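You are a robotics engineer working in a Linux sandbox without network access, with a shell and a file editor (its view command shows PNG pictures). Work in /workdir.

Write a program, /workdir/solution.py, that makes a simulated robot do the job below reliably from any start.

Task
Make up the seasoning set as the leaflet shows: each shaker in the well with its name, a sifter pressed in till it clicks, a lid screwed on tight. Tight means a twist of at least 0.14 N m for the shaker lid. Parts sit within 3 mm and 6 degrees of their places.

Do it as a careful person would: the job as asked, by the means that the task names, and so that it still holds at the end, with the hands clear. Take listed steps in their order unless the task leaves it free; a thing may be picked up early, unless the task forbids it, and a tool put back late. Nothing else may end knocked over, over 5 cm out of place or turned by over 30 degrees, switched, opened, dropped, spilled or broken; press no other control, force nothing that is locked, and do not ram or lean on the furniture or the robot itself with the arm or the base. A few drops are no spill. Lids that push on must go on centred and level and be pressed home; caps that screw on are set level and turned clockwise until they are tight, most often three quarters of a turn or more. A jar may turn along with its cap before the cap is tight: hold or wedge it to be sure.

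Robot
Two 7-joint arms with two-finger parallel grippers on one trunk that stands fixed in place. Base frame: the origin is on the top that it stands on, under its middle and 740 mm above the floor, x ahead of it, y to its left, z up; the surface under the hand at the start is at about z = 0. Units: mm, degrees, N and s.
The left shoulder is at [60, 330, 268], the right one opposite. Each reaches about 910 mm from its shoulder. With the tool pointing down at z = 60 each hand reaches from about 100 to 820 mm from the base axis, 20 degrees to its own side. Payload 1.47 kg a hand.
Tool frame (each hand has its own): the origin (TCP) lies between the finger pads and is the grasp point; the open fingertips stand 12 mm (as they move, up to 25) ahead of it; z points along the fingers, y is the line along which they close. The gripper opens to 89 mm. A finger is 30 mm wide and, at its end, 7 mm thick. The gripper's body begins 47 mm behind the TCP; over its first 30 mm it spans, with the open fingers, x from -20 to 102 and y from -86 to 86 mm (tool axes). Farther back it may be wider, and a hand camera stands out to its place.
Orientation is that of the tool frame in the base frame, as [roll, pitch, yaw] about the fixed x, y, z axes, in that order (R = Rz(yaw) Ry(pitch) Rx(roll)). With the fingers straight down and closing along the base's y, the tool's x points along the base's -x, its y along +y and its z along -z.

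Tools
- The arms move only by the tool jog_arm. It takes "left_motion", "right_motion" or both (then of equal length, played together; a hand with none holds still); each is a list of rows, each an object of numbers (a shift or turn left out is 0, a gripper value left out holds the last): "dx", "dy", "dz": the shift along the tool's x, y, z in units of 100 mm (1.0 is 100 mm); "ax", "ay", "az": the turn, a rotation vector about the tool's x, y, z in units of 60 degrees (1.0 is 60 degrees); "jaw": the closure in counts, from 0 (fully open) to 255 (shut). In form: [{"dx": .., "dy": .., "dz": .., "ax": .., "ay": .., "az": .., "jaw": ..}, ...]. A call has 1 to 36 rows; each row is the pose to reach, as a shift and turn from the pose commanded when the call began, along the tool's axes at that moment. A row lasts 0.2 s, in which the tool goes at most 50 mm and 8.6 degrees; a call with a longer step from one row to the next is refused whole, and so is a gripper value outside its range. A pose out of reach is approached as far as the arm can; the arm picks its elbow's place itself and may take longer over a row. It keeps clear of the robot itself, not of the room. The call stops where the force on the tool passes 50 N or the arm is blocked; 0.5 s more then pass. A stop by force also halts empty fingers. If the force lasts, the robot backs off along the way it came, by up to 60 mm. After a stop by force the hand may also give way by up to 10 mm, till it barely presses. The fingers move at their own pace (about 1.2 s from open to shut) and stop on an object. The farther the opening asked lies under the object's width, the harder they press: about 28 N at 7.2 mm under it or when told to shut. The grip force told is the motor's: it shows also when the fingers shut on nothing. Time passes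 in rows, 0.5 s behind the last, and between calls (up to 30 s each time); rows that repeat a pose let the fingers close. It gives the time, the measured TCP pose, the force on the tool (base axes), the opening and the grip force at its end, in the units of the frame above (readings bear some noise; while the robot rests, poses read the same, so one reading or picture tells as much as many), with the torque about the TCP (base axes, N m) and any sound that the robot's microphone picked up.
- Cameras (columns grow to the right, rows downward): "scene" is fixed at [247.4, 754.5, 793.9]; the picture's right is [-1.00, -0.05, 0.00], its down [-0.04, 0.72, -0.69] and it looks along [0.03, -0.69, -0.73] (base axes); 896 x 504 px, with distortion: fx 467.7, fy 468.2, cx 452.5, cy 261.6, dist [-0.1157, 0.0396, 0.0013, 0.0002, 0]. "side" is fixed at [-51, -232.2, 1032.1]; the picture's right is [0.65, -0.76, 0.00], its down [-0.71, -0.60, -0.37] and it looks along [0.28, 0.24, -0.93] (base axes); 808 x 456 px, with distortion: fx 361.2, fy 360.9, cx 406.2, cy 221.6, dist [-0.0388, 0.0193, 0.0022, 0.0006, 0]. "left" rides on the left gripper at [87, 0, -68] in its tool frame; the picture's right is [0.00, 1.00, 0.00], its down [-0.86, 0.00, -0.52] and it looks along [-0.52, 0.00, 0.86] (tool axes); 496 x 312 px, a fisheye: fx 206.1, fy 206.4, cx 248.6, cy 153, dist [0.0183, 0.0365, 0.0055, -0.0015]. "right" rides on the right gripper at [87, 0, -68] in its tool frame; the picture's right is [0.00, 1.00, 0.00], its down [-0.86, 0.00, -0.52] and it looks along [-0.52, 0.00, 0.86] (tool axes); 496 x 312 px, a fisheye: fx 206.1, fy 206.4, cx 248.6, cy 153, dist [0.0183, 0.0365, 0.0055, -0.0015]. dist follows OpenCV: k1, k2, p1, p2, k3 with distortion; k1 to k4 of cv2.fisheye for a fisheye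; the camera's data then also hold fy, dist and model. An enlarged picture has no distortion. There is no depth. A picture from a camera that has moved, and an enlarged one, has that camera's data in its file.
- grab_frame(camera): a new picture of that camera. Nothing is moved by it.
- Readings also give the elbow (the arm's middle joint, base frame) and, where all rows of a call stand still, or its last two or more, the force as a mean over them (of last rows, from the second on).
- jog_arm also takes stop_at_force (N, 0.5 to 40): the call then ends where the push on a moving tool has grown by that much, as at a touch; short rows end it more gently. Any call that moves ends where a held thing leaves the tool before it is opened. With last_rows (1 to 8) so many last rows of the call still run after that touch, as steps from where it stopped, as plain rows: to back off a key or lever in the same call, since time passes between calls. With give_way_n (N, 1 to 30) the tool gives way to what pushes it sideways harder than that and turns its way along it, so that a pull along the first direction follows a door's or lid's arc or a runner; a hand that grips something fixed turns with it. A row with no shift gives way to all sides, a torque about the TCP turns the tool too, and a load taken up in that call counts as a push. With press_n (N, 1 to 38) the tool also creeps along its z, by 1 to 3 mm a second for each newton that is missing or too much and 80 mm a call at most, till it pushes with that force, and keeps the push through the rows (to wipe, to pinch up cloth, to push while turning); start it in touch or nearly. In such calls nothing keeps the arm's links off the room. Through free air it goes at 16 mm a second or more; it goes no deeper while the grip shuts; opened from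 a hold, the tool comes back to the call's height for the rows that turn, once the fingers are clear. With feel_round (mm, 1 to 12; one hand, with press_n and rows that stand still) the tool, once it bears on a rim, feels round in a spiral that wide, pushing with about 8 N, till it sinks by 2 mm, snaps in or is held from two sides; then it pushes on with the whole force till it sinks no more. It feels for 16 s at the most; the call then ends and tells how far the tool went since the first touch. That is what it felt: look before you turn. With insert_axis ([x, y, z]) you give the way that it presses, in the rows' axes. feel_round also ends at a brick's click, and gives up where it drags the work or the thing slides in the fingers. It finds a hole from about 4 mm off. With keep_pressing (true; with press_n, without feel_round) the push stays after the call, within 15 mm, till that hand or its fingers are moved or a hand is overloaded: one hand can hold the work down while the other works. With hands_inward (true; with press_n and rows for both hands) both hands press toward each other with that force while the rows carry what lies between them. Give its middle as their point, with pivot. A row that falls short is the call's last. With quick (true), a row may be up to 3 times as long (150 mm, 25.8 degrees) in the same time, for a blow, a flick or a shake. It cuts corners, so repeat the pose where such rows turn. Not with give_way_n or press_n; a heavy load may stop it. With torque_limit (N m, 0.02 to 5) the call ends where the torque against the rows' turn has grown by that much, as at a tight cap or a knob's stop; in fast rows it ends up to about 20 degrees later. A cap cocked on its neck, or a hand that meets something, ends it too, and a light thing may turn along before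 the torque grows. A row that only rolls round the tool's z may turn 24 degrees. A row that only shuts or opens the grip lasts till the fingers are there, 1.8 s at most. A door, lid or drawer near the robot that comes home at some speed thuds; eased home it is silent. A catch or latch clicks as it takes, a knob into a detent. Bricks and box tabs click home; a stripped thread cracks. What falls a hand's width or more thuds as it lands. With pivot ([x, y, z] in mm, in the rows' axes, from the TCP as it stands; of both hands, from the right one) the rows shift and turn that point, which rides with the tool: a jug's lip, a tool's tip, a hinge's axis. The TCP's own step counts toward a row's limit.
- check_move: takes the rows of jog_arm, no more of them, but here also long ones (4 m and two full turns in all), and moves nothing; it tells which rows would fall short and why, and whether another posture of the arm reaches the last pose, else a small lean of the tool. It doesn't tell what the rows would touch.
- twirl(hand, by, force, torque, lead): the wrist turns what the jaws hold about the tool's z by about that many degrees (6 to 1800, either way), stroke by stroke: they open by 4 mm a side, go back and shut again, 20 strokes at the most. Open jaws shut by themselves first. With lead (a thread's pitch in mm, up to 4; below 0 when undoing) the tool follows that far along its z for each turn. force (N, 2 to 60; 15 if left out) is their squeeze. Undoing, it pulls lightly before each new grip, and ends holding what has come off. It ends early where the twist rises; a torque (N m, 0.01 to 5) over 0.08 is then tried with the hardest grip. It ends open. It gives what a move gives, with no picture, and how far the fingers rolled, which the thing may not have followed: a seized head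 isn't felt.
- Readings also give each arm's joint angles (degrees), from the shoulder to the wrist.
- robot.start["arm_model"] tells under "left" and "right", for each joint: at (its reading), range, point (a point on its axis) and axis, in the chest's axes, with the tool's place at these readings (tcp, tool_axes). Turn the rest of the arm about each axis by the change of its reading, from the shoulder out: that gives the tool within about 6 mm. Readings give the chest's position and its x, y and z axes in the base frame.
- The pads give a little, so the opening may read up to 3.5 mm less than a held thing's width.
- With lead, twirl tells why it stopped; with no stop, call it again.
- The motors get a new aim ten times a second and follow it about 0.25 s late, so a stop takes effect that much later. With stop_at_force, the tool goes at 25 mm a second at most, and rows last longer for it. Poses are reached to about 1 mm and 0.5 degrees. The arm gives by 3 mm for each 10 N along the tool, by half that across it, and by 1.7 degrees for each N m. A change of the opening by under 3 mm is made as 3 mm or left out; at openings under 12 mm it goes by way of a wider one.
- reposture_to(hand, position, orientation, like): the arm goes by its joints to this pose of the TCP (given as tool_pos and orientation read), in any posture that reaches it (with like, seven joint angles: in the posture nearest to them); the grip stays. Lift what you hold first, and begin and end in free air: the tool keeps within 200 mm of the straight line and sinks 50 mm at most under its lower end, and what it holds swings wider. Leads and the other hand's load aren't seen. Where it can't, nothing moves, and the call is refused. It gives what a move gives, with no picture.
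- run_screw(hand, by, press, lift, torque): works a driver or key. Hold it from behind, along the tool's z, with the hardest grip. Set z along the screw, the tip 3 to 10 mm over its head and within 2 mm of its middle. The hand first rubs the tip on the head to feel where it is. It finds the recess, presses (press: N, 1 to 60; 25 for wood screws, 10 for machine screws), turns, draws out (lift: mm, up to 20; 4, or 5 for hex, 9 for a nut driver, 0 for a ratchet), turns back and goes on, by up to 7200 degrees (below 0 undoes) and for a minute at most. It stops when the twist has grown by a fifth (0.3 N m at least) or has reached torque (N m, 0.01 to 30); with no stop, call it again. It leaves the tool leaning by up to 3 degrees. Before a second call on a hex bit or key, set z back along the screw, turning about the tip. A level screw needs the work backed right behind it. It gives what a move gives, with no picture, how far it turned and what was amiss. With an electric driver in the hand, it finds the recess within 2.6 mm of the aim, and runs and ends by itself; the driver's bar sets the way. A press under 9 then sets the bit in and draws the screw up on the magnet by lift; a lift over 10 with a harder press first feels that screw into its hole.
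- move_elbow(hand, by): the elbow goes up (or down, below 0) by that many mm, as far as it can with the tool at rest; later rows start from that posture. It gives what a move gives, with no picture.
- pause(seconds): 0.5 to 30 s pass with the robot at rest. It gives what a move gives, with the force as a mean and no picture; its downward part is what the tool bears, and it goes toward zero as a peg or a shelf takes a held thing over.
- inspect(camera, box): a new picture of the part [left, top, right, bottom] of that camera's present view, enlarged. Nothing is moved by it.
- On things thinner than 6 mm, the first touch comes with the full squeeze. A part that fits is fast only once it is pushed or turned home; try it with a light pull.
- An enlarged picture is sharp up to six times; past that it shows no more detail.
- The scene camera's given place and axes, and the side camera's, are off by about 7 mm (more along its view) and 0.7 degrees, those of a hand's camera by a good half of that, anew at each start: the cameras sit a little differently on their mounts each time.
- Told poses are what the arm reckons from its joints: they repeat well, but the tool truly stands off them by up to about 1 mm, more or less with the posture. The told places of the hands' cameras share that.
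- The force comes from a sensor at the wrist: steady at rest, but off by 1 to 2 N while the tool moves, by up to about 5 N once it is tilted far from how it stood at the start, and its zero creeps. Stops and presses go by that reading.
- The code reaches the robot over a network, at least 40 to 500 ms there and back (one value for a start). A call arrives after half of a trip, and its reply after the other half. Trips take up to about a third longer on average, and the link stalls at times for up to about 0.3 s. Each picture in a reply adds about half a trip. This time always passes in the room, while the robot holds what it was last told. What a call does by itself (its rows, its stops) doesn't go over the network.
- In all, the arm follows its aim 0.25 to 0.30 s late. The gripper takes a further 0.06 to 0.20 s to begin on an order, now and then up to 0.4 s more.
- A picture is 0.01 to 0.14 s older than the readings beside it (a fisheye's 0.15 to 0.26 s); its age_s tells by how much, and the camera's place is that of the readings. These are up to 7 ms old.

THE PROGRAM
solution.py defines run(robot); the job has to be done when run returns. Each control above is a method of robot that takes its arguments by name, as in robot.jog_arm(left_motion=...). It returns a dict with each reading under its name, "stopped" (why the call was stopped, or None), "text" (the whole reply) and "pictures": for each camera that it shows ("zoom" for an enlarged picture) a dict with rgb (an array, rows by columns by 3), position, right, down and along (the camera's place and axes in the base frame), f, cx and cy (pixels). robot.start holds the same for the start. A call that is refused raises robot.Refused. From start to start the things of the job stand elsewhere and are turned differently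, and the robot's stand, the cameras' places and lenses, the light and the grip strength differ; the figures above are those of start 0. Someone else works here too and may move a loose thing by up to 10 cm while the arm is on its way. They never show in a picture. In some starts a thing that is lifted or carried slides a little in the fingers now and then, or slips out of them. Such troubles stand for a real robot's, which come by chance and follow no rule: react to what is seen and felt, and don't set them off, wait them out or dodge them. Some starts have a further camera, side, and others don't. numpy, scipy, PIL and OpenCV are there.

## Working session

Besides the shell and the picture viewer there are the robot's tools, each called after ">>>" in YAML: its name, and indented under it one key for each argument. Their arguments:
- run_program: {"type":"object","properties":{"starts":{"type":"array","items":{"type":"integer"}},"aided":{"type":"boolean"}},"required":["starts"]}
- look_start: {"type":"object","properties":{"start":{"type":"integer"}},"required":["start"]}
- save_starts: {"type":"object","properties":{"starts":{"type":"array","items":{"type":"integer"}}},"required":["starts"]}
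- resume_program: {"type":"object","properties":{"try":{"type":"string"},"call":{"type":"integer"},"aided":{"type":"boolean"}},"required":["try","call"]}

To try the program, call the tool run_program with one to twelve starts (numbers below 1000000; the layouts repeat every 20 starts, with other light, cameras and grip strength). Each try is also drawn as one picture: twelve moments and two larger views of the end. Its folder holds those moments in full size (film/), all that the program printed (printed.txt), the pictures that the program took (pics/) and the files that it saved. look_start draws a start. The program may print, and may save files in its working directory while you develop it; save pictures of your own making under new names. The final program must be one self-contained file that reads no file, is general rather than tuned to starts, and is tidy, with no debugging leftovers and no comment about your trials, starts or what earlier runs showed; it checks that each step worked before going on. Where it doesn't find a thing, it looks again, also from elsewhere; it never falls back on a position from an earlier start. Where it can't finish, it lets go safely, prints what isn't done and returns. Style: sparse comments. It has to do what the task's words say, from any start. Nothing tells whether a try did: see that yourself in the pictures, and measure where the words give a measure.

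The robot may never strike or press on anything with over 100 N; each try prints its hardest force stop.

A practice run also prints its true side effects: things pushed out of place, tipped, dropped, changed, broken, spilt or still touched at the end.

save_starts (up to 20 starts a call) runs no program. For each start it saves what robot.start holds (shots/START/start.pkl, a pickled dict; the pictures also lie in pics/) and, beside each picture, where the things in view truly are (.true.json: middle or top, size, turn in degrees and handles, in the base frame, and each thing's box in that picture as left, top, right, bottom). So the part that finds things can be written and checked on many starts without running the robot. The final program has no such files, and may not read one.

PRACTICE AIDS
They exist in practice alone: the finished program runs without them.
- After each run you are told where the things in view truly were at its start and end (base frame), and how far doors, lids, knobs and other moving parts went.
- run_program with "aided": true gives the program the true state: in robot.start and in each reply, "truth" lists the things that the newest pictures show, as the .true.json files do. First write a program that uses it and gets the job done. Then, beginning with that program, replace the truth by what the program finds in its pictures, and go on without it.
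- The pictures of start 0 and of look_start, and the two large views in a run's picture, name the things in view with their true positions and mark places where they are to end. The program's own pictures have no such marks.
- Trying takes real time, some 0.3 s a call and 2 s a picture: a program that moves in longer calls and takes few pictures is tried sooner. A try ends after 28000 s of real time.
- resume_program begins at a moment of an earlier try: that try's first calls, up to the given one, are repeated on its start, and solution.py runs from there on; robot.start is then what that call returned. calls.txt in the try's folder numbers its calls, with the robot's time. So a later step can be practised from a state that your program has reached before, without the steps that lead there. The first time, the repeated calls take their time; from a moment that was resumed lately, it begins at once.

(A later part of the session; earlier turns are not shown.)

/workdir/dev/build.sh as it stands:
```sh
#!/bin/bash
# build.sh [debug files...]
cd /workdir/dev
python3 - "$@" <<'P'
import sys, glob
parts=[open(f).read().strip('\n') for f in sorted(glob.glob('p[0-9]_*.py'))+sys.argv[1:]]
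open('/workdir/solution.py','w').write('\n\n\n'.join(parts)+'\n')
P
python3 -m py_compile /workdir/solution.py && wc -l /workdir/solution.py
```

```bash
cd /workdir/dev && sed -n 260,500p p6_job.py
```

```text
        self.loose.remove(part)
        seen = fit(seen, [view], (2, 2, 0.3, 0, 0, 0), (1.5, 1), self.loose)
        self.lose(part.p, part)
        if seen.match < (0.4 if kind in ROUND else 0.3):
            self.failures.append(holding(part, grasp.load))
            raise Trouble(f'the {part.name} has been moved')
        for spice in self.waiting('sifter') * (kind == 'sifter'):
            if np.abs(seen.p - self.seat(spice, kind).p).max() < 4:
                arm.heard = ''
                return self.press_sifter(arm, spice, self.seat(spice, kind).moved(at_height(seen.p, SEAT[kind])), True)
        self.take(seen, grasp)
        self.lose(None)
        arm.glide(arm.p + LIFT * UP)

    def take(self, part, grasp):
        arm, (p, R) = grasp.arm, holding(part, grasp.load)
        touched = arm.feel(p - 6 * R[:, 2], 6, 5) or arm.settle(p - 5 * R[:, 2], R, 0.8) or arm.feel(p, 4)
        if np.linalg.norm(arm.p - p) < 4.5:
            if touched:
                arm.glide(arm.p - 2.5 * R[:, 2])
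            arm.grip(0)
            if -4 < arm.width - grasp.width < (2.5 if grasp.final else 9):
                arm.load = part.moved((part.p - arm.p) @ arm.R * (1, 0, 1), grasp.load.R)
                arm.gripped, arm.faults = arm.width, 0 if grasp.final else TRIES
                return
            arm.grip(grasp.opening)
        self.failures.append((p, R))
        arm.glide(p - APPROACH * R[:, 2])
        raise Trouble(f'the fingers did not get round the {part.name}')

    def put_down(self, arm):
        """Sets the held part on a free place, from where it can be taken in a better way."""
        def promising(rest):
            return next(self.grasps(toppled(rest), onward, REGRASP[rest.tilt]), (np.inf,))[0] < REGRASP[rest.tilt]

        def reach(thing, *_):
            p, R = holding(thing, arm.load)
            self.go(arm, p + LIFT * UP, R, [(p, R), (p - APPROACH * R[:, 2], R)])

        arm.faults += 1
        onward = self.onward(arm.load)
        taker = arm if onward[arm] < REGRASP[0] / 2 else self.other(arm)
        choice, anywhere = itertools.tee(resting_places(arm, taker, self.boards, self.obstacles(arm)))
        choice = (place for place in itertools.islice(choice, 80) if promising(place[1]))
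        rest = self.first_reached(itertools.chain(choice, anywhere), reach)
        p, R = holding(rest.released, arm.load)
        if not arm.feel(p + 8 * UP, 4, 5):
            arm.feel(p - 12 * UP * (rest.fall == 0), 2.5, 1.5)
        rest.released.p[:2] = arm.held.p[:2]
        arm.release()
        self.loose.append(toppled(rest))
        arm.glide(arm.p - APPROACH * R[:, 2])

    def let_go(self, arm):
        """Lowers the held part till it touches something, and leaves it there."""
        arm.feel(at_height(arm.p, 20), 3, 5)
        self.loose.append(arm.held)
        self.failures.append((arm.p, arm.R))
        arm.release()
        arm.glide(arm.p - APPROACH * arm.R[:, 2])

    # ---- fitting the parts

    def gauge_load(self, arm):
        """Sees how the held part sits in the fingers."""
        held = see_held(arm.held, arm.picture(arm.held.outline(8)), arm.R)
        if held.match > 0.4:
            arm.load = held.moved((held.p - arm.p) @ arm.R, arm.R.T @ held.R)
        if held.match < 0.4 or slant(arm.load.R) > (12 if held.kind == 'shaker' else 7):
            arm.faults = TRIES
            raise Trouble(f'the {held.name} does not sit well in the fingers')

    def gauge_seat(self, arm, spice, kind):
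        """Sees where a part has to go."""
        seat = self.seat(spice, kind)
        if kind == 'shaker':
            view = arm.picture(seat.place(lattice((-100, -62, -16), (100, 38, -16), 50)))
            seen = search(self.block, [view], (2, 2, 0, 0, 0, 1), (5, 4, 3, 2), count=100)
            seen = fit(seen, [view], (3, 3, 1.5, 0.3, 0.3, 2), (2, 1.2, 0.8), [arm.held] + self.placed())
            seat = Thing(kind, seen.place([WELL_X[self.wells[spice]], WELL_Y, 15]) + UP * (SEAT[kind] - 30), yawed(seen.yaw))
        else:
            mark = Thing('neck', at_height(seat.p, NECK_TOP)) if kind == 'sifter' else self.seat(spice, 'sifter')
            seen = see_level(mark, arm.picture(mark.outline(12)), 8)
            seat.p += seen.p - mark.p
        if seen.match < 0.4:
            self.find_block(arm)
            raise Trouble(f'the place for the {spice} {kind} was not where it had been')
        seat.p[2] = SEAT[kind]
        if kind == 'shaker':
            self.block = self.block.moved(at_height(seen.p, self.block.p[2]), yawed(seen.yaw))
        return seat

    def find_block(self, arm):
        area = Thing('area', self.block.p + 90 * UP, self.block.R, (400, 250, 2))
        views = self.look_round(arm, area, 330, 0)
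        block = find_large('block', views, self.block.p[:2] - 120, self.block.p[:2] + 120)
        if block.match > 0.3:
            self.block = block

    def insert(self, arm):
        """Lowers the held part into its well, or into or over its shaker's neck, and lets go of it."""
        kind, spice = arm.load.kind, self.destination(arm.load)
        arm.faults += 1
        self.snags[spice].append(arm)
        options = approaches(arm, arm.load, arm.width, self.seat(spice, kind), self.obstacles(arm), self.disfavour)
        self.first_reached(options, lambda beside, *onward: self.go(arm, *beside, onward))
        self.gauge_load(arm)
        seat, held = self.gauge_seat(arm, spice, kind), arm.held
        level = rv(-lean_of(held.R[:, 2])) @ held.R
        seat.R = level if kind in ROUND else yawed(held.yaw + wrap(seat.yaw - held.yaw, 90))
        p, R = holding(seat, arm.load)
        p += 1.2 * yawed(137 * self.setbacks)[:, 0] * (arm.faults > 2)
        entry = p + ENTRY[kind] * UP
        arm.glide(at_height(entry, arm.p[2]), R)
        arm.feel(entry + 3 * UP, 4, 4)
        arm.settle(entry + 3 * UP, R)
        arm.heard = ''
        arm.feel(p - 3 * UP, 3.5, 1.5)
        if arm.p[2] - p[2] > (2.5 if kind == 'sifter' else PROUD[kind]):
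            arm.jog([{}] * 6, press_n=6)
            if kind == 'shaker' and PROUD[kind] < arm.p[2] - p[2] < ENTRY[kind] - 5:
                arm.feel(at_height(arm.p, p[2] - 3), 3.5, 1.5)
        if arm.p[2] - p[2] > PROUD[kind]:
            self.failures.append((p, R))
            arm.glide(entry + 20 * UP)
            raise Trouble(f'the {held.name} did not go in')
        self.lose(seat.p, self.on_seat(spice, kind))
        arm.release()
        if kind == 'shaker':
            self.done(spice, kind)
            arm.glide(arm.p + APPROACH * UP)
        elif kind == 'sifter':
            self.press_sifter(arm, spice, seat, False)
        else:
            self.screw_lid(arm, spice)

    def on_seat(self, spice, kind):
        """A part as it would lie loosely in its place."""
        seat = self.seat(spice, kind)
        return Thing(kind, seat.p + UP * PROUD[kind] / 2, seat.R, name='seat')

    def done(self, spice, kind):
        self.stacks[spice].append(kind)
        self.snags[spice].clear()
        self.lose(None)

    def press_sifter(self, arm, spice, seat, seen):
        """Presses till the click. One that is seen in its neck and takes the hardest push in silence was home before."""
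        top = seat.p + UP * (seat.half[2] + tip_reach(0))
        R = facing(heading_and_lean(arm.R)[0])
        arm.glide(top + 14 * UP, R)
        arm.grip(0)
        arm.settle(top + 8 * UP, R)
        arm.feel(top - 2 * UP, 4, 1.5)
        for force in (18, 26, 34):
            if not re.search('snap|click', arm.heard):
                arm.jog([{}] * 5, press_n=force)
        home = seen or re.search('snap|click', arm.heard)
        if home:
            self.done(spice, 'sifter')
        arm.glide(top + 30 * UP, R)
        arm.grip(AJAR)
        if not home:
            raise Trouble(f'the {spice} sifter did not click')

    def screw_lid(self, arm, spice):
        """Turns the lid tight. One that binds early or never does is taken off again."""
        rolled = 0.0
        for _ in range(2):
            text = arm.call('twirl', hand=arm.side, by=720, force=20, torque=LID_TORQUE, lead=THREAD_PITCH)['text']
            rolled += sum(map(float, re.findall(r'fingers rolled: (-?[\d.]+)', text)))
            tight = 'rose to the torque' in text
            if tight:
                break
        if tight and rolled > 270:
            self.done(spice, 'lid')
        else:
            arm.call('twirl', hand=arm.side, by=-900, force=30, torque=3 * LID_TORQUE, lead=-THREAD_PITCH)
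            arm.grip(AJAR)
        arm.glide(arm.p + 45 * UP)
        if spice in self.waiting('lid'):
            raise Trouble(f'the {spice} lid did not come tight')

    # ---- the whole

    def advance(self, kind):
        """Does the next piece of work on the parts of one kind."""
        arm = next((arm for arm in self.arms if arm.load is not None), None)
        parts = [t for t in self.loose if t.kind == kind]
        missing = len(parts) < len(self.waiting(kind))
        doubts = [t for t in self.doubts if (t.kind in ROUND) == (kind in ROUND)]
        if arm:
            (self.insert if arm.faults < TRIES else self.put_down if arm.faults < 2 * TRIES else self.let_go)(arm)
        elif missing and doubts:
            self.fetch(kind, max(doubts, key=lambda t: t.score + 0.3 * (t.kind == kind)))
        elif missing and (self.lost is not None or not self.swept or not parts):
            self.seek(kind)
        else:
            plans = [(*next(self.grasps(t, self.onward(t)), (np.inf, None)), t) for t in parts]
            _, grasp, part = min(plans, key=lambda plan: plan[0])
            self.fetch(kind, part, grasp.arm if grasp and grasp.final else None)

    def attempt(self, step, *arguments):
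        """Runs a step, takes note of what went wrong in it, and tells whether it worked."""
        try:
            step(*arguments)
            return True
        except FAULTS as trouble:
            print(trouble)
            self.setbacks += 1
            if isinstance(trouble, Slipped):
                part = trouble.part
                seats = [self.on_seat(spice, part.kind) for spice in self.waiting(part.kind)]
                self.lose(part.p, *[t for t in seats if np.linalg.norm((t.p - part.p)[:2]) < 20])
            return False

    def make_up(self):
        if not any(self.attempt(self.survey) for _ in range(3)):
            return
        for kind in KINDS:
            tries = 0
            while self.waiting(kind) and tries < 40:
                before = len(self.waiting(kind))
                self.attempt(self.advance, kind)
                tries = tries + 1 if len(self.waiting(kind)) == before else 0

    def finish(self):
        for arm in self.arms:
            for step in (self.put_down, self.let_go):
                if arm.load is not None:
                    self.attempt(step, arm)
            self.attempt(self.park, arm)
        for spice, stack in self.stacks.items():
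            for kind in KINDS[len(stack):]:
                print(f'not done: the {spice} {kind}')


def run(robot):
    job = Job(robot)
    job.make_up()
    job.finish()
```

```bash
cd /workdir/dev && ./build.sh dbg.py x_stress.py
```

```text
1836 /workdir/solution.py
```

>>> run_program:
  starts: [220,224,226,231]
  aided: true

```text
start 220: the program ran to its end; ended at 4565 s after 2686 calls; force stops 5, the hardest at 64 N; side effects: none; picture: runs/024_start220/film.png
truly, at the start (base frame, mm): seasoning block middle [307.0, 78.0, 15.0], turned -95.0 degrees; garlic shaker middle [321.0, 443.0, 46.0], turned -81.0 degrees; paprika shaker middle [258.0, 425.0, 46.0], turned 78.0 degrees; basil shaker middle [447.0, 426.0, 21.0], turned 38.0 degrees; pepper shaker middle [262.0, 288.0, 46.0], turned 1.0 degrees; sifter middle [253.0, -143.0, 16.0], turned 90.0 degrees; sifter middle [126.0, -240.0, 6.0], turned 17.0 degrees; sifter middle [353.0, -119.0, 16.0], turned 60.0 degrees; sifter middle [313.0, -207.0, 16.0], turned 110.0 degrees; shaker lid middle [220.0, -321.0, 16.0], turned -10.0 degrees; shaker lid middle [298.0, -274.0, 20.0], turned 167.0 degrees; shaker lid middle [428.0, -275.0, 20.0], turned 159.0 degrees; shaker lid middle [424.0, -142.0, 20.0], turned -61.0 degrees; lid board middle [325.0, -215.0, 5.0], turned -90.0 degrees; seasoning set leaflet middle [562.0, 199.0, 133.0], turned -90.0 degrees; shaker board middle [310.0, 374.0, 5.0], turned -87.0 degrees
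truly, at the end (base frame, mm): seasoning block middle [308.0, 78.0, 15.0], turned -95.0 degrees; garlic shaker middle [297.0, -167.0, 46.0], turned -3.0 degrees; paprika shaker middle [323.0, 114.0, 46.0], turned -3.0 degrees; basil shaker middle [316.0, 39.0, 46.0], turned 85.0 degrees; pepper shaker middle [309.0, -35.0, 46.0], turned -94.0 degrees; sifter middle [310.0, -35.0, 81.0], turned -65.0 degrees; sifter middle [316.0, 39.0, 81.0], turned -170.0 degrees; sifter middle [297.0, -167.0, 81.0], turned 179.0 degrees; sifter middle [323.0, 114.0, 81.0], turned 117.0 degrees; shaker lid middle [316.0, 39.0, 80.0], turned -11.0 degrees; shaker lid middle [297.0, -167.0, 86.0], turned 26.0 degrees; shaker lid middle [323.0, 114.0, 80.0], turned 88.0 degrees; shaker lid middle [310.0, -35.0, 80.0], turned 165.0 degrees; shaker board middle [310.0, 374.0, 5.0], turned -87.0 degrees; lid board middle [325.0, -215.0, 5.0], turned -90.0 degrees; seasoning set leaflet middle [562.0, 199.0, 133.0], turned -90.0 degrees
was thought to be
the lid is not where it was thought to be
#2456 t4169 cpu38.1 seek: lid swept True
  lid [562.2 104.1  22. ] tilt 127.6 yaw -0.6 s-0.26 m0.66 | truth shaker lid d=[239.2  -9.9 -58. ] tilt 0 yaw 88.0
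  seat [329.7 190.   85. ] tilt 0.0 yaw -95.1 s0.00 m0.00 | truth shaker lid d=[ 6.7 76.   5. ] tilt 0 yaw 88.0
the lid is not where it was thought to be
the lid is not where it was thought to be
#2529 t4294 cpu43.8 seek: lid swept True
  lid [563.1 647.4  19.9] tilt 48.3 yaw 15.1 s0.48 m0.84 | truth shaker lid d=[240.1 533.4 -60.1] tilt 0 yaw 88.0
  lid [563.6  84.1  25. ] tilt 129.8 yaw 5.6 s-0.46 m0.66 | truth shaker lid d=[240.6 -29.9 -55. ] tilt 0 yaw 88.0
  lid [567.9 119.   19.9] tilt 129.7 yaw 6.4 s-0.46 m0.66 | truth shaker lid d=[244.9   5.  -60.1] tilt 0 yaw 88.0
  seat [329.7 190.   85. ] tilt 0.0 yaw -95.1 s0.00 m0.00 | truth shaker lid d=[ 6.7 76.   5. ] tilt 0 yaw 88.0
the lid is not where it was thought to be
the lid is not where it was thought to be
the lid is not where it was thought to be
the lid is not where it was thought to be
#2622 t4461 cpu56.5 seek: lid swept True
  seat [329.7 190.   85. ] tilt 0.0 yaw -95.1 s0.00 m0.00 | truth shaker lid d=[ 6.7 76.   5. ] tilt 0 yaw 88.0
the lid is not where it was thought to be
#2683 t4564 cpu54.0 seek: lid swept True
  lid [562.  646.4  21.2] tilt 50.7 yaw -1.9 s0.32 m0.88 | truth shaker lid d=[239.  532.4 -58.8] tilt 0 yaw 88.0
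  sifter [571.9 678.   14.8] tilt 48.8 yaw 9.1 s-0.52 m0.47 | truth sifter d=[248.9 564.  -66.2] tilt 0 yaw 117.0
  lid [562.3 115.7  24.2] tilt 128.6 yaw -2.0 s-0.67 m0.65 | truth shaker lid d=[239.3   1.7 -55.8] tilt 0 yaw 88.0
  seat [329.7 190.   85. ] tilt 0.0 yaw -95.1 s0.00 m0.00 | truth shaker lid d=[ 6.7 76.   5. ] tilt 0 yaw 88.0
Traceback (most recent call last):
  File "solution.py", line 1766, in run
    try: _main(robot)
         ~~~~~^^^^^^^
  File "solution.py", line 1688, in _main
    job.make_up()
    ~~~~~~~~~~~^^
  File "solution.py", line 1672, in make_up
    self.attempt(self.advance, kind)
    ~~~~~~~~~~~~^^^^^^^^^^^^^^^^^^^^
  File "solution.py", line 1654, in attempt
    step(*arguments)
    ~~~~^^^^^^^^^^^^
  File "solution.py", line 1824, in _adv1
    return _adv0(job, kind)
  File "solution.py", line 1752, in _adv
    if _time.time() - _T0 > _LIMIT: raise SystemError('real time limit')
                                    ^^^^^^^^^^^^^^^^^^^^^^^^^^^^^^^^^^^^
SystemError: real time limit
calls 2683 pictures 615 real 3029 cpu 1019

start 224: the program ran to its end; ended at 2706 s after 1619 calls; force stops 0; side effects: none; picture: runs/024_start224/film.png
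truly, at the start (base frame, mm): seasoning block middle [316.0, 106.0, 15.0], turned -99.0 degrees; garlic shaker middle [343.0, 458.0, 46.0], turned -159.0 degrees; paprika shaker middle [285.0, 407.0, 46.0], turned -98.0 degrees; basil shaker middle [369.0, 349.0, 46.0], turned -81.0 degrees; pepper shaker middle [278.0, 340.0, 46.0], turned -88.0 degrees; sifter middle [253.0, -143.0, 16.0], turned 90.0 degrees; sifter middle [253.0, -215.0, 16.0], turned 90.0 degrees; sifter middle [327.0, -110.0, 16.0], turned 94.0 degrees; sifter middle [404.0, -315.0, 16.0], turned -115.0 degrees; shaker lid middle [197.0, -297.0, 15.0], turned 43.0 degrees; shaker lid middle [325.0, -287.0, 20.0], turned 90.0 degrees; shaker lid middle [434.0, -120.0, 18.0], turned 172.0 degrees; shaker lid middle [320.0, -215.0, 20.0], turned -65.0 degrees; seasoning set leaflet middle [574.0, 157.0, 133.0], turned -101.0 degrees; lid board middle [325.0, -215.0, 5.0], turned -90.0 degrees; shaker board middle [319.0, 390.0, 5.0], turned -84.0 degrees
truly, at the end (base frame, mm): seasoning block middle [316.0, 106.0, 15.0], turned -99.0 degrees; garlic shaker middle [178.0, 171.0, 21.0], turned -9.0 degrees; paprika shaker middle [333.0, 141.0, 46.0], turned -99.0 degrees; basil shaker middle [322.0, 67.0, 46.0], turned -100.0 degrees; pepper shaker middle [311.0, -7.0, 46.0], turned 82.0 degrees; sifter middle [333.0, 141.0, 81.0], turned -144.0 degrees; sifter middle [311.0, -7.0, 81.0], turned 81.0 degrees; sifter middle [143.0, 176.0, 21.0], turned -98.0 degrees; sifter middle [322.0, 67.0, 81.0], turned 49.0 degrees; shaker lid middle [170.0, 44.0, 10.0], turned 134.0 degrees; shaker lid middle [333.0, 141.0, 80.0], turned 104.0 degrees; shaker lid middle [311.0, -7.0, 80.0], turned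 178.0 degrees; shaker lid middle [322.0, 67.0, 80.0], turned 44.0 degrees; lid board middle [325.0, -215.0, 5.0], turned -90.0 degrees; shaker board middle [319.0, 390.0, 5.0], turned -84.0 degrees; basil plant middle [625.0, -511.0, 125.0], turned -90.0 degrees
[ 0.  -0.  18.2] lean [0. 0.]
#1445 t2459 cpu0.4 gauge_load: load [-1.3 -1.1 18.6] lean [ 0. -0.] | truth shaker lid d=[ 0.4 -1.4 -0.2] tilt 0 yaw 56.0
the place for the garlic lid was not where it had been
#1457 t2476 cpu0.4 gauge_load: load [-1.3 -1.3 18.7] lean [ 0.1 -0.1] | truth shaker lid d=[ 0.2 -1.   0.3] tilt 0 yaw 56.0
the place for the garlic lid was not where it had been
#1469 t2490 cpu0.4 gauge_load: load [-1.1 -1.1 18.6] lean [ 0.1 -0.1] | truth shaker lid d=[-0.  -1.6  0.3] tilt 0 yaw 56.0
the place for the garlic lid was not where it had been
#1482 t2510 cpu0.4 gauge_load: load [-1.2 -1.3 18.5] lean [ 0.1 -0.1] | truth shaker lid d=[ 0.6 -1.5 -0. ] tilt 0 yaw 56.0
the place for the garlic lid was not where it had been
#1497 t2533 cpu0.6 put_down: lid [170.3  45.2  10. ] tilt 0.0 yaw 165.0 s0.00 m0.00 slant 0
#1512 t2555 cpu1.0 examine: left lid [170.9  47.1  10.2] tilt 0.0 yaw 172.9 s0.00 m0.88 | truth shaker lid d=[-0.1  0.1  0.2] tilt 0 yaw 49.0
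#1519 t2568 cpu0.0 take: left p [171.4  45.8  29.2] head -67 slant 0 w 42.0 seen m0.56 load [ 0.   0.  18.7] lean [0. 0.]
#1524 t2574 cpu0.5 gauge_load: load [-0.5 -0.5 19.1] lean [-0.3 -0.1] | truth shaker lid d=[0.3 0.7 0.4] tilt 0 yaw 107.0
the place for the garlic lid was not where it had been
#1536 t2588 cpu0.4 gauge_load: load [-1.  -0.8 19.4] lean [-0.3 -0. ] | truth shaker lid d=[0.2 0.4 0.8] tilt 0 yaw 107.0
the place for the garlic lid was not where it had been
#1548 t2602 cpu0.4 gauge_load: load [-0.8 -0.7 19.3] lean [-0.3 -0. ] | truth shaker lid d=[ 0.2  0.4 -0.1] tilt 0 yaw 106.0
the place for the garlic lid was not where it had been
#1560 t2617 cpu0.4 gauge_load: load [-1.1 -0.8 19.1] lean [-0.3  0. ] | truth shaker lid d=[0.2 0.3 0.9] tilt 0 yaw 107.0
the place for the garlic lid was not where it had been
#1576 t2643 cpu0.6 put_down: lid [170.3  45.1  10. ] tilt 0.0 yaw -90.2 s0.00 m0.00 slant 0
#1582 t2651 cpu0.9 examine: left lid [170.9  44.9  10. ] tilt 0.0 yaw 57.9 s0.00 m0.85 | truth shaker lid d=[-0.1  0.9 -0. ] tilt 0 yaw 146.0
#1590 t2666 cpu0.0 take: left p [171.1  45.3  29. ] head 43 slant 0 w 40.8 seen m0.84 load [-0.3  0.  18.7] lean [0. 0.]
#1595 t2673 cpu0.4 gauge_load: load [-1.1 -0.7 18.9] lean [-0.2  0.2] | truth shaker lid d=[0.2 1.1 0.6] tilt 0 yaw 95.0
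the place for the garlic lid was not where it had been
#1610 t2697 cpu1.3 put_down: lid [169.8  44.8  10. ] tilt 0.0 yaw 45.2 s0.00 m0.00 slant 0
not done: the garlic lid
calls 1616 pictures 289 real 1640 cpu 241

start 226: the program ran to its end; ended at 5068 s after 3414 calls; force stops 0; side effects: none; picture: runs/024_start226/film.png
truly, at the start (base frame, mm): seasoning block middle [272.0, 143.0, 15.0], turned -88.0 degrees; garlic shaker middle [290.0, 456.0, 46.0], turned -41.0 degrees; paprika shaker middle [202.0, 472.0, 46.0], turned 25.0 degrees; basil shaker middle [318.0, 351.0, 46.0], turned -140.0 degrees; pepper shaker middle [224.0, 384.0, 46.0], turned -94.0 degrees; sifter middle [203.0, -93.0, 16.0], turned 90.0 degrees; sifter middle [203.0, -165.0, 16.0], turned 90.0 degrees; sifter middle [377.0, -59.0, 16.0], turned -107.0 degrees; sifter middle [363.0, -269.0, 16.0], turned 142.0 degrees; shaker lid middle [109.0, -228.0, 10.0], turned 170.0 degrees; shaker lid middle [269.0, -176.0, 20.0], turned 178.0 degrees; shaker lid middle [230.0, -282.0, 17.0], turned -48.0 degrees; shaker lid middle [313.0, -71.0, 20.0], turned 34.0 degrees; seasoning set leaflet middle [523.0, 128.0, 133.0], turned -88.0 degrees; lid board middle [275.0, -165.0, 5.0], turned -90.0 degrees; shaker board middle [270.0, 430.0, 5.0], turned -90.0 degrees
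truly, at the end (base frame, mm): seasoning block middle [272.0, 143.0, 15.0], turned -88.0 degrees; garlic shaker middle [280.0, 256.0, 46.0], turned 94.0 degrees; paprika shaker middle [283.0, 181.0, 46.0], turned 93.0 degrees; basil shaker middle [285.0, 106.0, 46.0], turned 2.0 degrees; pepper shaker middle [288.0, 31.0, 46.0], turned -88.0 degrees; sifter middle [271.0, 66.0, 46.0], turned -107.0 degrees; sifter middle [283.0, 181.0, 81.0], turned -102.0 degrees; sifter middle [137.0, 350.0, 6.0], turned -115.0 degrees; sifter middle [280.0, 256.0, 81.0], turned 154.0 degrees; shaker lid middle [283.0, 181.0, 80.0], turned 114.0 degrees; shaker lid middle [280.0, 256.0, 86.0], turned -15.0 degrees; shaker lid middle [306.0, -104.0, 20.0], turned -163.0 degrees; shaker lid middle [337.0, 224.0, 20.0], turned -58.0 degrees; basil plant middle [575.0, -461.0, 125.0], turned -90.0 degrees; shaker board middle [270.0, 430.0, 5.0], turned -90.0 degrees; lid board middle [275.0, -165.0, 5.0], turned -90.0 degrees
 d=[-0.7 -0.8  0.2] tilt 0 yaw 170.0
the place for the garlic lid was not where it had been
#3238 t4808 cpu0.7 gauge_load: load [ 0.1 -1.3 18.6] lean [ 0.2 -0.1] | truth shaker lid d=[-0.8 -0.6  0.7] tilt 0 yaw 170.0
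the place for the garlic lid was not where it had been
#3252 t4830 cpu0.6 gauge_load: load [-0.1 -1.2 18.8] lean [ 0.1 -0.1] | truth shaker lid d=[-0.4 -0.2  0.5] tilt 0 yaw 174.0
the place for the garlic lid was not where it had been
#3269 t4860 cpu1.4 put_down: lid [ 305.2 -105.    20. ] tilt 0.0 yaw -59.4 s0.00 m0.00 slant 0
#3283 t4877 cpu1.5 examine: left lid [ 306.6 -106.1   19.4] tilt 0.0 yaw -29.0 s0.00 m0.84 | truth shaker lid d=[ 0.6 -0.1 -0.6] tilt 0 yaw 68.0
#3290 t4890 cpu0.0 take: left p [ 308.3 -105.6   38.5] head 1 slant 0 w 41.6 seen m0.50 load [-0.7  0.  18.7] lean [0. 0.]
#3298 t4900 cpu0.6 gauge_load: load [-1.5 -0.3 18.8] lean [0.1 0.1] | truth shaker lid d=[0.6 0.1 0.4] tilt 0 yaw 69.0
the place for the garlic lid was not where it had been
#3310 t4916 cpu0.8 gauge_load: load [-2.1 -0.  18.9] lean [0.1 0.1] | truth shaker lid d=[ 0.4 -0.3  0.6] tilt 0 yaw 70.0
the place for the garlic lid was not where it had been
#3322 t4929 cpu0.7 gauge_load: load [-2.1 -0.  18.8] lean [0.1 0.1] | truth shaker lid d=[0.6 0.  0.9] tilt 0 yaw 69.0
the place for the garlic lid was not where it had been
#3334 t4943 cpu0.5 gauge_load: load [-2.  -0.1 18.9] lean [0.  0.1] | truth shaker lid d=[ 0.5 -0.2  0.2] tilt 0 yaw 69.0
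the place for the garlic lid was not where it had been
#3349 t4967 cpu1.0 put_down: lid [334.9 -90.4  20. ] tilt 0.0 yaw -30.6 s0.00 m0.00 slant 0
#3363 t4987 cpu1.1 examine: right lid [333.7 -91.4  20.2] tilt 0.0 yaw 1.6 s0.00 m0.87 | truth shaker lid d=[-1.3 -0.4  0.2] tilt 0 yaw 67.0
#3370 t4999 cpu0.0 take: right p [334.2 -90.8  39.6] head 17 slant 0 w 41.1 seen m0.93 load [-0.4  0.  19.4] lean [0. 0.]
#3377 t5009 cpu0.7 gauge_load: load [ 0.7 -1.1 19.7] lean [ 0.1 -0.3] | truth shaker lid d=[-0.6 -1.2  0.2] tilt 0 yaw -143.0
the place for the garlic lid was not where it had been
#3392 t5033 cpu0.9 gauge_load: load [ 0.9 -1.4 19.6] lean [ 0.2 -0.2] | truth shaker lid d=[-1.1 -0.6  0.6] tilt 0 yaw -143.0
the place for the garlic lid was not where it had been
#3408 t5063 cpu1.6 put_down: lid [ 305.1 -104.9   20. ] tilt 0.0 yaw 135.1 s0.00 m0.00 slant 0
not done: the garlic lid
not done: the basil sifter
not done: the basil lid
not done: the pepper sifter
not done: the pepper lid
calls 3411 pictures 522 real 2918 cpu 682

start 231: the program ran to its end; ended at 3234 s after 1799 calls; force stops 0; side effects: none; picture: runs/024_start231/film.png
truly, at the start (base frame, mm): seasoning block middle [299.0, 97.0, 15.0], turned -91.0 degrees; garlic shaker middle [355.0, 450.0, 46.0], turned -151.0 degrees; paprika shaker middle [247.0, 532.0, 21.0], turned -154.0 degrees; basil shaker middle [398.0, 314.0, 46.0], turned 62.0 degrees; pepper shaker middle [294.0, 305.0, 46.0], turned 41.0 degrees; sifter middle [253.0, -143.0, 16.0], turned 90.0 degrees; sifter middle [248.0, -254.0, 16.0], turned 86.0 degrees; sifter middle [325.0, -143.0, 16.0], turned 90.0 degrees; sifter middle [325.0, -215.0, 16.0], turned 90.0 degrees; shaker lid middle [183.0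, -321.0, 10.0], turned -171.0 degrees; shaker lid middle [274.0, -336.0, 16.0], turned 117.0 degrees; shaker lid middle [383.0, -139.0, 20.0], turned -33.0 degrees; shaker lid middle [398.0, -334.0, 17.0], turned -154.0 degrees; seasoning set leaflet middle [567.0, 153.0, 133.0], turned -89.0 degrees; lid board middle [325.0, -215.0, 5.0], turned -90.0 degrees; shaker board middle [320.0, 380.0, 5.0], turned -90.0 degrees
truly, at the end (base frame, mm): seasoning block middle [299.0, 97.0, 15.0], turned -91.0 degrees; garlic shaker middle [406.0, 435.0, 31.0], turned 2.0 degrees; paprika shaker middle [311.0, 135.0, 46.0], turned 178.0 degrees; basil shaker middle [311.0, 60.0, 46.0], turned 0.0 degrees; pepper shaker middle [309.0, -15.0, 46.0], turned 88.0 degrees; sifter middle [311.0, 135.0, 81.0], turned 57.0 degrees; sifter middle [309.0, -15.0, 81.0], turned -107.0 degrees; sifter middle [405.0, 400.0, 31.0], turned -2.0 degrees; sifter middle [311.0, 60.0, 81.0], turned -91.0 degrees; shaker lid middle [170.0, -90.0, 10.0], turned -89.0 degrees; shaker lid middle [309.0, -15.0, 80.0], turned 70.0 degrees; shaker lid middle [311.0, 60.0, 80.0], turned 38.0 degrees; shaker lid middle [311.0, 135.0, 80.0], turned -157.0 degrees; lid board middle [325.0, -215.0, 5.0], turned -90.0 degrees; shaker board middle [320.0, 380.0, 5.0], turned -90.0 degrees; basil plant middle [625.0, -511.0, 125.0], turned -90.0 degrees
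0. 0.]
#1626 t2965 cpu0.6 gauge_load: load [-0.1 -0.4 19.1] lean [-0.2  0.2] | truth shaker lid d=[ 0.4 -0.1  0.6] tilt 0 yaw -108.0
the place for the garlic lid was not where it had been
#1638 t2981 cpu0.7 gauge_load: load [ 0.2 -0.2 19. ] lean [-0.1  0.1] | truth shaker lid d=[ 1.3 -0.2  0.9] tilt 0 yaw -107.0
the place for the garlic lid was not where it had been
#1650 t3000 cpu0.5 gauge_load: load [-0.5 -0.5 19.6] lean [-0.1  0.4] | truth shaker lid d=[ 1.7 -0.5 -0.1] tilt 0 yaw -119.0
the place for the garlic lid was not where it had been
#1662 t3020 cpu1.0 gauge_load: load [-0.3 -0.4 19.7] lean [-0.2  0.4] | truth shaker lid d=[ 1.4 -0.3 -0.2] tilt 1 yaw -119.0
the place for the garlic lid was not where it had been
#1677 t3043 cpu0.7 put_down: lid [169.8 119.6  10. ] tilt 0.0 yaw -29.3 s0.00 m0.00 slant 0
#1692 t3066 cpu1.6 examine: left lid [170.1 120.   10.4] tilt 0.0 yaw -98.5 s0.00 m0.77 | truth shaker lid d=[0.1 0.  0.4] tilt 0 yaw -165.0
#1699 t3081 cpu0.0 take: left p [171.4 119.7  29.8] head -9 slant 0 w 41.6 seen m0.62 load [ 0.2  0.  19. ] lean [0. 0.]
#1704 t3086 cpu0.7 gauge_load: load [-1.4 -0.2 19.7] lean [ 0.1 -0.2] | truth shaker lid d=[0.4 0.3 0.4] tilt 0 yaw -157.0
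the place for the garlic lid was not where it had been
#1716 t3104 cpu0.6 gauge_load: load [-2.  -0.1 20.1] lean [ 0.  -0.2] | truth shaker lid d=[-0.   0.4  0.2] tilt 1 yaw -160.0
the place for the garlic lid was not where it had been
#1728 t3121 cpu0.8 gauge_load: load [-2.1 -0.4 19.9] lean [ 0.1 -0.2] | truth shaker lid d=[-0.1  0.1  0.5] tilt 0 yaw -160.0
the place for the garlic lid was not where it had been
#1740 t3138 cpu0.7 gauge_load: load [-2.1 -0.4 19.8] lean [ 0.1 -0.3] | truth shaker lid d=[-0.4  0.5  0.3] tilt 0 yaw -160.0
the place for the garlic lid was not where it had been
#1755 t3164 cpu1.2 put_down: lid [169.9 -89.9  10. ] tilt 0.0 yaw -177.7 s0.00 m0.00 slant 0
#1762 t3174 cpu1.3 examine: left lid [169.4 -89.6  10.1] tilt 0.0 yaw -7.6 s0.00 m0.87 | truth shaker lid d=[0.4 0.4 0.1] tilt 0 yaw 113.0
#1769 t3190 cpu0.0 take: left p [169.8 -89.3  29.2] head -157 slant 0 w 42.0 seen m0.87 load [-0.1  0.  18.9] lean [0. 0.]
#1775 t3198 cpu0.5 gauge_load: load [ 0.3 -0.3 19.1] lean [-0.2 -0.4] | truth shaker lid d=[ 0.3 -0.2 -0.1] tilt 0 yaw -90.0
the place for the garlic lid was not where it had been
#1790 t3224 cpu1.6 put_down: lid [169.9 -90.4  10. ] tilt 0.0 yaw 149.2 s0.00 m0.00 slant 0
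not done: the garlic lid
calls 1797 pictures 330 real 1885 cpu 287
```

```bash
cd /workdir/runs; for s in 224 231; do echo == $s; grep -n "TWIRL" 024_start$s/printed.txt | cut -c1-1500 | head -4; n=$(grep -n "TWIRL" 024_start$s/printed.txt | head -1 | cut -d: -f1); sed -n "$((n-6)),$((n+28))p" 024_start$s/printed.txt | cut -c1-260; done
```

```text
== 224
137:TWIRL 720 
139:TWIRL -900 time: 1392.7 | left_tool_pos: [330.8, 559.1, 299.5] | left_orientation: [179.9, 0.2, 29.9] | left_wrist_force: [-0.6, 0.0, -0.2] | left_wrist_torque: [0.02, -0.09, 0.02] | left_gripper_width: 53.6 | left_gripper_force: 0.1 | left_joint angles: [-2.7, -28.6, -30.1, 128.1, -14.2, 77.7, 3.3] | left_elbow: [-42.1, 351.8, 547.0] | right_tool_pos: [344.3, 216.0, 112.0] | right_orientation: [-179.6, -0.2, -115.0] | right_wrist_force: [-1.0, 0.6, -0.6] | right_wrist_torque: [-0.1, -0.15, 0.0] | right_gripper_width: 40.8 | right_gripper_force: 26.9 | right_joint angles: [29.5, 44.1, 45.4, 86.3, -33.9, 64.1, -163.0] | right_elbow: [242.1, -184.1, 453.0] | chest position: [0.1, 0.2, 268.1] | chest axes: [[1.0, 0.0, 0.0], [0.0, 1.0, 0.0], [0.0, 0.0, 1.0]] | fingers rolled: -590.0 | strokes: 4 | stopped: it has come off its thread and is still held
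160:TWIRL 720 
175:TWIRL 720 
#809 t1276 cpu1.6 examine: right lid [ 325.1 -288.5   20.1] tilt 0.0 yaw -8.2 s0.00 m0.89 | truth shaker lid d=[ 0.1 -1.5  0.1] tilt 0 yaw 90.0
#816 t1290 cpu0.0 take: right p [ 325.3 -287.7   39.3] head -23 slant 0 w 41.6 seen m0.96 load [ 0.1  0.  19.2] lean [0. 0.]
#823 t1300 cpu0.8 gauge_load: load [-1.2 -1.1 19.5] lean [ 0.  -0.1] | truth shaker lid d=[-0.1 -1.7 -0.1] tilt 0 yaw -91.0
#824 t1300 cpu0.2 gauge_seat: garlic [345.3 213.5  80. ] head 156
   felt down to [344.8 213.8  85.9] short of goal [-0.4  0.2  8.9] F [-1.3, 0.7, 0.6]  | truth shaker lid d=[-0.2 -1.2 -0.1] tilt 0 yaw -91.0
   #830 insert/screw_lid twirl [344.7 215.8  99.8] w 62.0 the twist at the wrist rose to the torque asked for ['fingers rolled: 533.0', 'strokes: 5']
TWIRL 720 
   #831 insert/screw_lid twirl [344.3 216.  112. ] w 40.8 it has come off its thread and is still held ['fingers rolled: -590.0', 'strokes: 4']
TWIRL -900 time: 1392.7 | left_tool_pos: [330.8, 559.1, 299.5] | left_orientation: [179.9, 0.2, 29.9] | left_wrist_force: [-0.6, 0.0, -0.2] | left_wrist_torque: [0.02, -0.09, 0.02] | left_gripper_width: 53.6 | left_gripper_force: 0.1 | left_joint angles: [-2.7
the garlic lid did not come tight
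#847 t1417 cpu0.6 examine: left lid [345.3 216.2  86.6] tilt 0.0 yaw -101.3 s0.00 m0.88 | truth shaker lid d=[0.3 0.2 0.6] tilt 0 yaw -39.0
#854 t1428 cpu0.0 take: left p [345.6 216.1 105.3] head -11 slant 0 w 42.0 seen m0.86 load [-0.1 -0.  18.8] lean [0. 0.]
#858 t1433 cpu0.9 gauge_load: load [-0.8 -0.5 18.6] lean [-0.3 -0.5] | truth shaker lid d=[-0.   0.9  0.9] tilt 1 yaw -36.0
the place for the garlic lid was not where it had been
#870 t1448 cpu0.8 gauge_load: load [-0.7 -0.8 18.8] lean [-0.4 -0.6] | truth shaker lid d=[0.5 0.3 0.9] tilt 0 yaw -37.0
the place for the garlic lid was not where it had been
#882 t1464 cpu0.8 gauge_load: load [-1.  -0.7 18.9] lean [-0.4 -0.5] | truth shaker lid d=[0.8 1.1 0.6] tilt 0 yaw -37.0
the place for the garlic lid was not where it had been
#894 t1480 cpu0.7 gauge_load: load [-1.2 -0.6 18.9] lean [-0.7  2.3] | truth shaker lid d=[-0.   0.1  0.5] tilt 3 yaw -38.0
#895 t1480 cpu0.1 gauge_seat: paprika [333.7 141.7  80. ] head -10
   felt down to [333.  140.6  95.3] short of goal [-0.1 -0.1 18.3] F [-0.6, -0.1, -0.1]  | truth shaker lid d=[ 6.  -0.4 -4.7] tilt 12 yaw -26.0
the lid did not go in
#915 t1514 cpu1.2 put_down: lid [170.   45.4  10. ] tilt 0.0 yaw 60.6 s0.00 m0.00 slant 2
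#930 t1539 cpu1.5 examine: right lid [176.9  41.1  10.1] tilt 0.0 yaw -101.5 s0.00 m0.92 | truth shaker lid d=[-0.1 -0.9  0.1] tilt 0 yaw 135.0
#937 t1553 cpu0.0 take: right p [177.5  40.9  29.5] head 19 slant 0 w 42.0 seen m0.85 load [-0.5 -0.  19.4] lean [0. 0.]
#943 t1562 cpu0.8 gauge_load: load [-0.3 -1.1 19.5] lean [ 0.  -0.1] | truth shaker lid d=[-0.5 -1.2 -0. ] tilt 0 yaw -73.0
#944 t1562 cpu0.1 gauge_seat: paprika [333.  139.9  80. ] head 171
   felt down to [333.6 139.9  86. ] short of goal [0.4 0.  9. ] F [-0.9, 0.2, 0.6]  | truth shaker lid d=[-0.4 -1.1 -0. ] tilt 0 yaw -73.0
   #950 insert/screw_lid twirl [333.7 141.6 101.1] w 62.0 the twist at the wrist rose to the torque asked for ['fingers rolled: 544.0', 'strokes: 5']
TWIRL 720 
#950 t1614 cpu0.0 done: paprika lid
#959 t1625 cpu1.4 examine: right lid [ 331.9 -167.2   30.4] tilt 90.0 yaw -120.1 s0.93 m0.83 | truth shaker lid d=[-1.1 -1.2  0.4] tilt 90 yaw 60.0
#967 t1638 cpu0.0 take: right p [ 343.6 -171.7   46. ] head -32 slant 30 w 41.2 seen m0.78 load [-3.   0.  19.4] lean [ 0. 60.]
FLIP lid [ 239.3 -165.9   79.1] 119.90040387719976
#981 t1655 cpu4.0 seek: lid swept False
== 231
156:TWIRL 720 
158:TWIRL -900 time: 1526.0 | left_tool_pos: [330.4, 559.5, 299.8] | left_orientation: [180.0, 0.2, 30.0] | left_wrist_force: [-1.1, 0.3, 0.8] | left_wrist_torque: [-0.02, -0.15, -0.04] | left_gripper_width: 54.0 | left_gripper_force: 0.0 | left_joint angles: [-2.7, -28.7, -30.2, 128.0, -14.3, 77.8, 3.4] | left_elbow: [-42.1, 352.1, 547.0] | right_tool_pos: [313.8, 210.3, 112.4] | right_orientation: [-179.5, 0.3, -110.9] | right_wrist_force: [0.3, 0.0, -1.1] | right_wrist_torque: [-0.02, 0.05, 0.03] | right_gripper_width: 42.0 | right_gripper_force: 26.7 | right_joint angles: [27.8, 41.1, 47.9, 92.8, -34.5, 61.3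, -163.4] | right_elbow: [236.0, -193.1, 466.1] | chest position: [0.2, -0.0, 268.0] | chest axes: [[1.0, 0.0, 0.0], [0.0, 1.0, 0.0], [0.0, 0.0, 1.0]] | fingers rolled: -590.0 | strokes: 4 | stopped: it has come off its thread and is still held
194:TWIRL 720 
217:TWIRL 720 
#823 t1408 cpu1.6 examine: right lid [ 396.3 -285.3   19.7] tilt 0.0 yaw 0.8 s0.00 m0.89 | truth shaker lid d=[ 2.3 -0.3 -0.3] tilt 0 yaw 81.0
#830 t1423 cpu0.0 take: right p [ 396.  -285.7   38.9] head -14 slant 0 w 41.6 seen m0.95 load [ 0.4 -0.  19.2] lean [0. 0.]
#837 t1433 cpu0.5 gauge_load: load [-2.7 -0.7 18.8] lean [0.  0.1] | truth shaker lid d=[ 1.5 -0.7  0.3] tilt 1 yaw -100.0
#838 t1433 cpu0.1 gauge_seat: garlic [315.3 208.6  80. ] head 164
   felt down to [315.1 208.6  86.6] short of goal [-0.2 -0.   9.6] F [0.1, -0.2, -0.2]  | truth shaker lid d=[ 1.1 -0.4  0.6] tilt 0 yaw -100.0
   #845 insert/screw_lid twirl [312.5 210.1 100. ] w 62.0 the twist at the wrist rose to the torque asked for ['fingers rolled: 544.0', 'strokes: 5']
TWIRL 720 
   #846 insert/screw_lid twirl [313.8 210.3 112.4] w 42.0 it has come off its thread and is still held ['fingers rolled: -590.0', 'strokes: 4']
TWIRL -900 time: 1526.0 | left_tool_pos: [330.4, 559.5, 299.8] | left_orientation: [180.0, 0.2, 30.0] | left_wrist_force: [-1.1, 0.3, 0.8] | left_wrist_torque: [-0.02, -0.15, -0.04] | left_gripper_width: 54.0 | left_gripper_force: 0.0 | left_joint angles: [-2.
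the garlic lid did not come tight
#862 t1551 cpu0.5 examine: left lid [313.1 210.6  85.1] tilt 0.0 yaw -91.4 s0.00 m0.68 | truth shaker lid d=[ 0.1  1.6 -0.9] tilt 0 yaw -50.0
#869 t1564 cpu0.0 take: left p [313.6 210.3 104.2] head -92 slant 0 w 41.2 seen m0.89 load [-0.1  0.  18.8] lean [0. 0.]
#873 t1570 cpu0.8 gauge_load: load [ 0.9 -0.7 18.4] lean [-0.1 -0.4] | truth shaker lid d=[-0.4  0.8 -0.1] tilt 0 yaw 40.0
the place for the garlic lid was not where it had been
#885 t1587 cpu0.8 gauge_load: load [ 1.  -0.4 18.3] lean [-0.1 -0.4] | truth shaker lid d=[ 0.1  0.1 -0.2] tilt 0 yaw 40.0
the place for the garlic lid was not where it had been
#897 t1604 cpu0.5 gauge_load: load [ 0.9 -0.5 18.2] lean [-0.1 -0.5] | truth shaker lid d=[-0.6  0.4 -0.2] tilt 0 yaw 40.0
the place for the garlic lid was not where it had been
#909 t1623 cpu0.5 gauge_load: load [ 1.1 -0.4 18.6] lean [-0.3 -0.3] | truth shaker lid d=[0.3 0.2 0.2] tilt 0 yaw 70.0
#910 t1623 cpu0.1 gauge_seat: paprika [312.7 134.   80. ] head 28
   felt down to [313.4 133.8  98.4] short of goal [-0.5  0.1 21.4] F [-1.4, 0.4, -1.1]  | truth shaker lid d=[-1.6 -0.2 -8.6] tilt 92 yaw 120.0
the lid did not go in
#933 t1659 cpu1.4 put_down: lid [379.9 329.9  20. ] tilt 0.0 yaw 120.1 s0.00 m0.00 slant 0
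the lid is not where it was thought to be
#945 t1682 cpu4.8 seek: lid swept False
  lid [381.8 483.9  22.1] tilt 93.3 yaw 168.9 s0.74 m0.66 | truth shaker lid d=[  2.8 152.9  -8.9] tilt 90 yaw -151.0
  lid [394.  464.3  38.3] tilt 87.8 yaw 16.6 s0.69 m0.81 | truth shaker lid d=[ 15.  133.3   7.3] tilt 90 yaw -151.0
  lid [381.3 330.6  31.6] tilt 31.3 yaw -133.4 s0.30 m0.38 | truth shaker lid d=[ 2.3 -0.4  0.6] tilt 90 yaw -151.0
the lid is not where it was thought to be
the lid is not where it was thought to be
#966 t1718 cpu1.1 examine: left lid [379.7 331.2  30. ] tilt 93.6 yaw -32.9 s0.86 m0.58 | truth shaker lid d=[ 0.7  0.2 -1. ] tilt 90 yaw -151.0
#976 t1738 cpu0.0 take: left p [375.2 340.9  43.1] head 118 slant 23 w 40.8 seen m0.60 load [-5.6 -0.  16. ] lean [ 0. 70.]
#984 t1755 cpu0.9 put_down: lid [380.1 374.6  20.1] tilt 0.0 yaw -120.0 s0.00 m0.00 slant 62
#993 t1772 cpu1.0 examine: left lid [384.3 377.4  30.6] tilt 89.6 yaw -37.0 s0.96 m0.59 | truth shaker lid d=[ 1.3  0.4 -0.4] tilt 90 yaw -40.0
the fingers did not get round the lid
```

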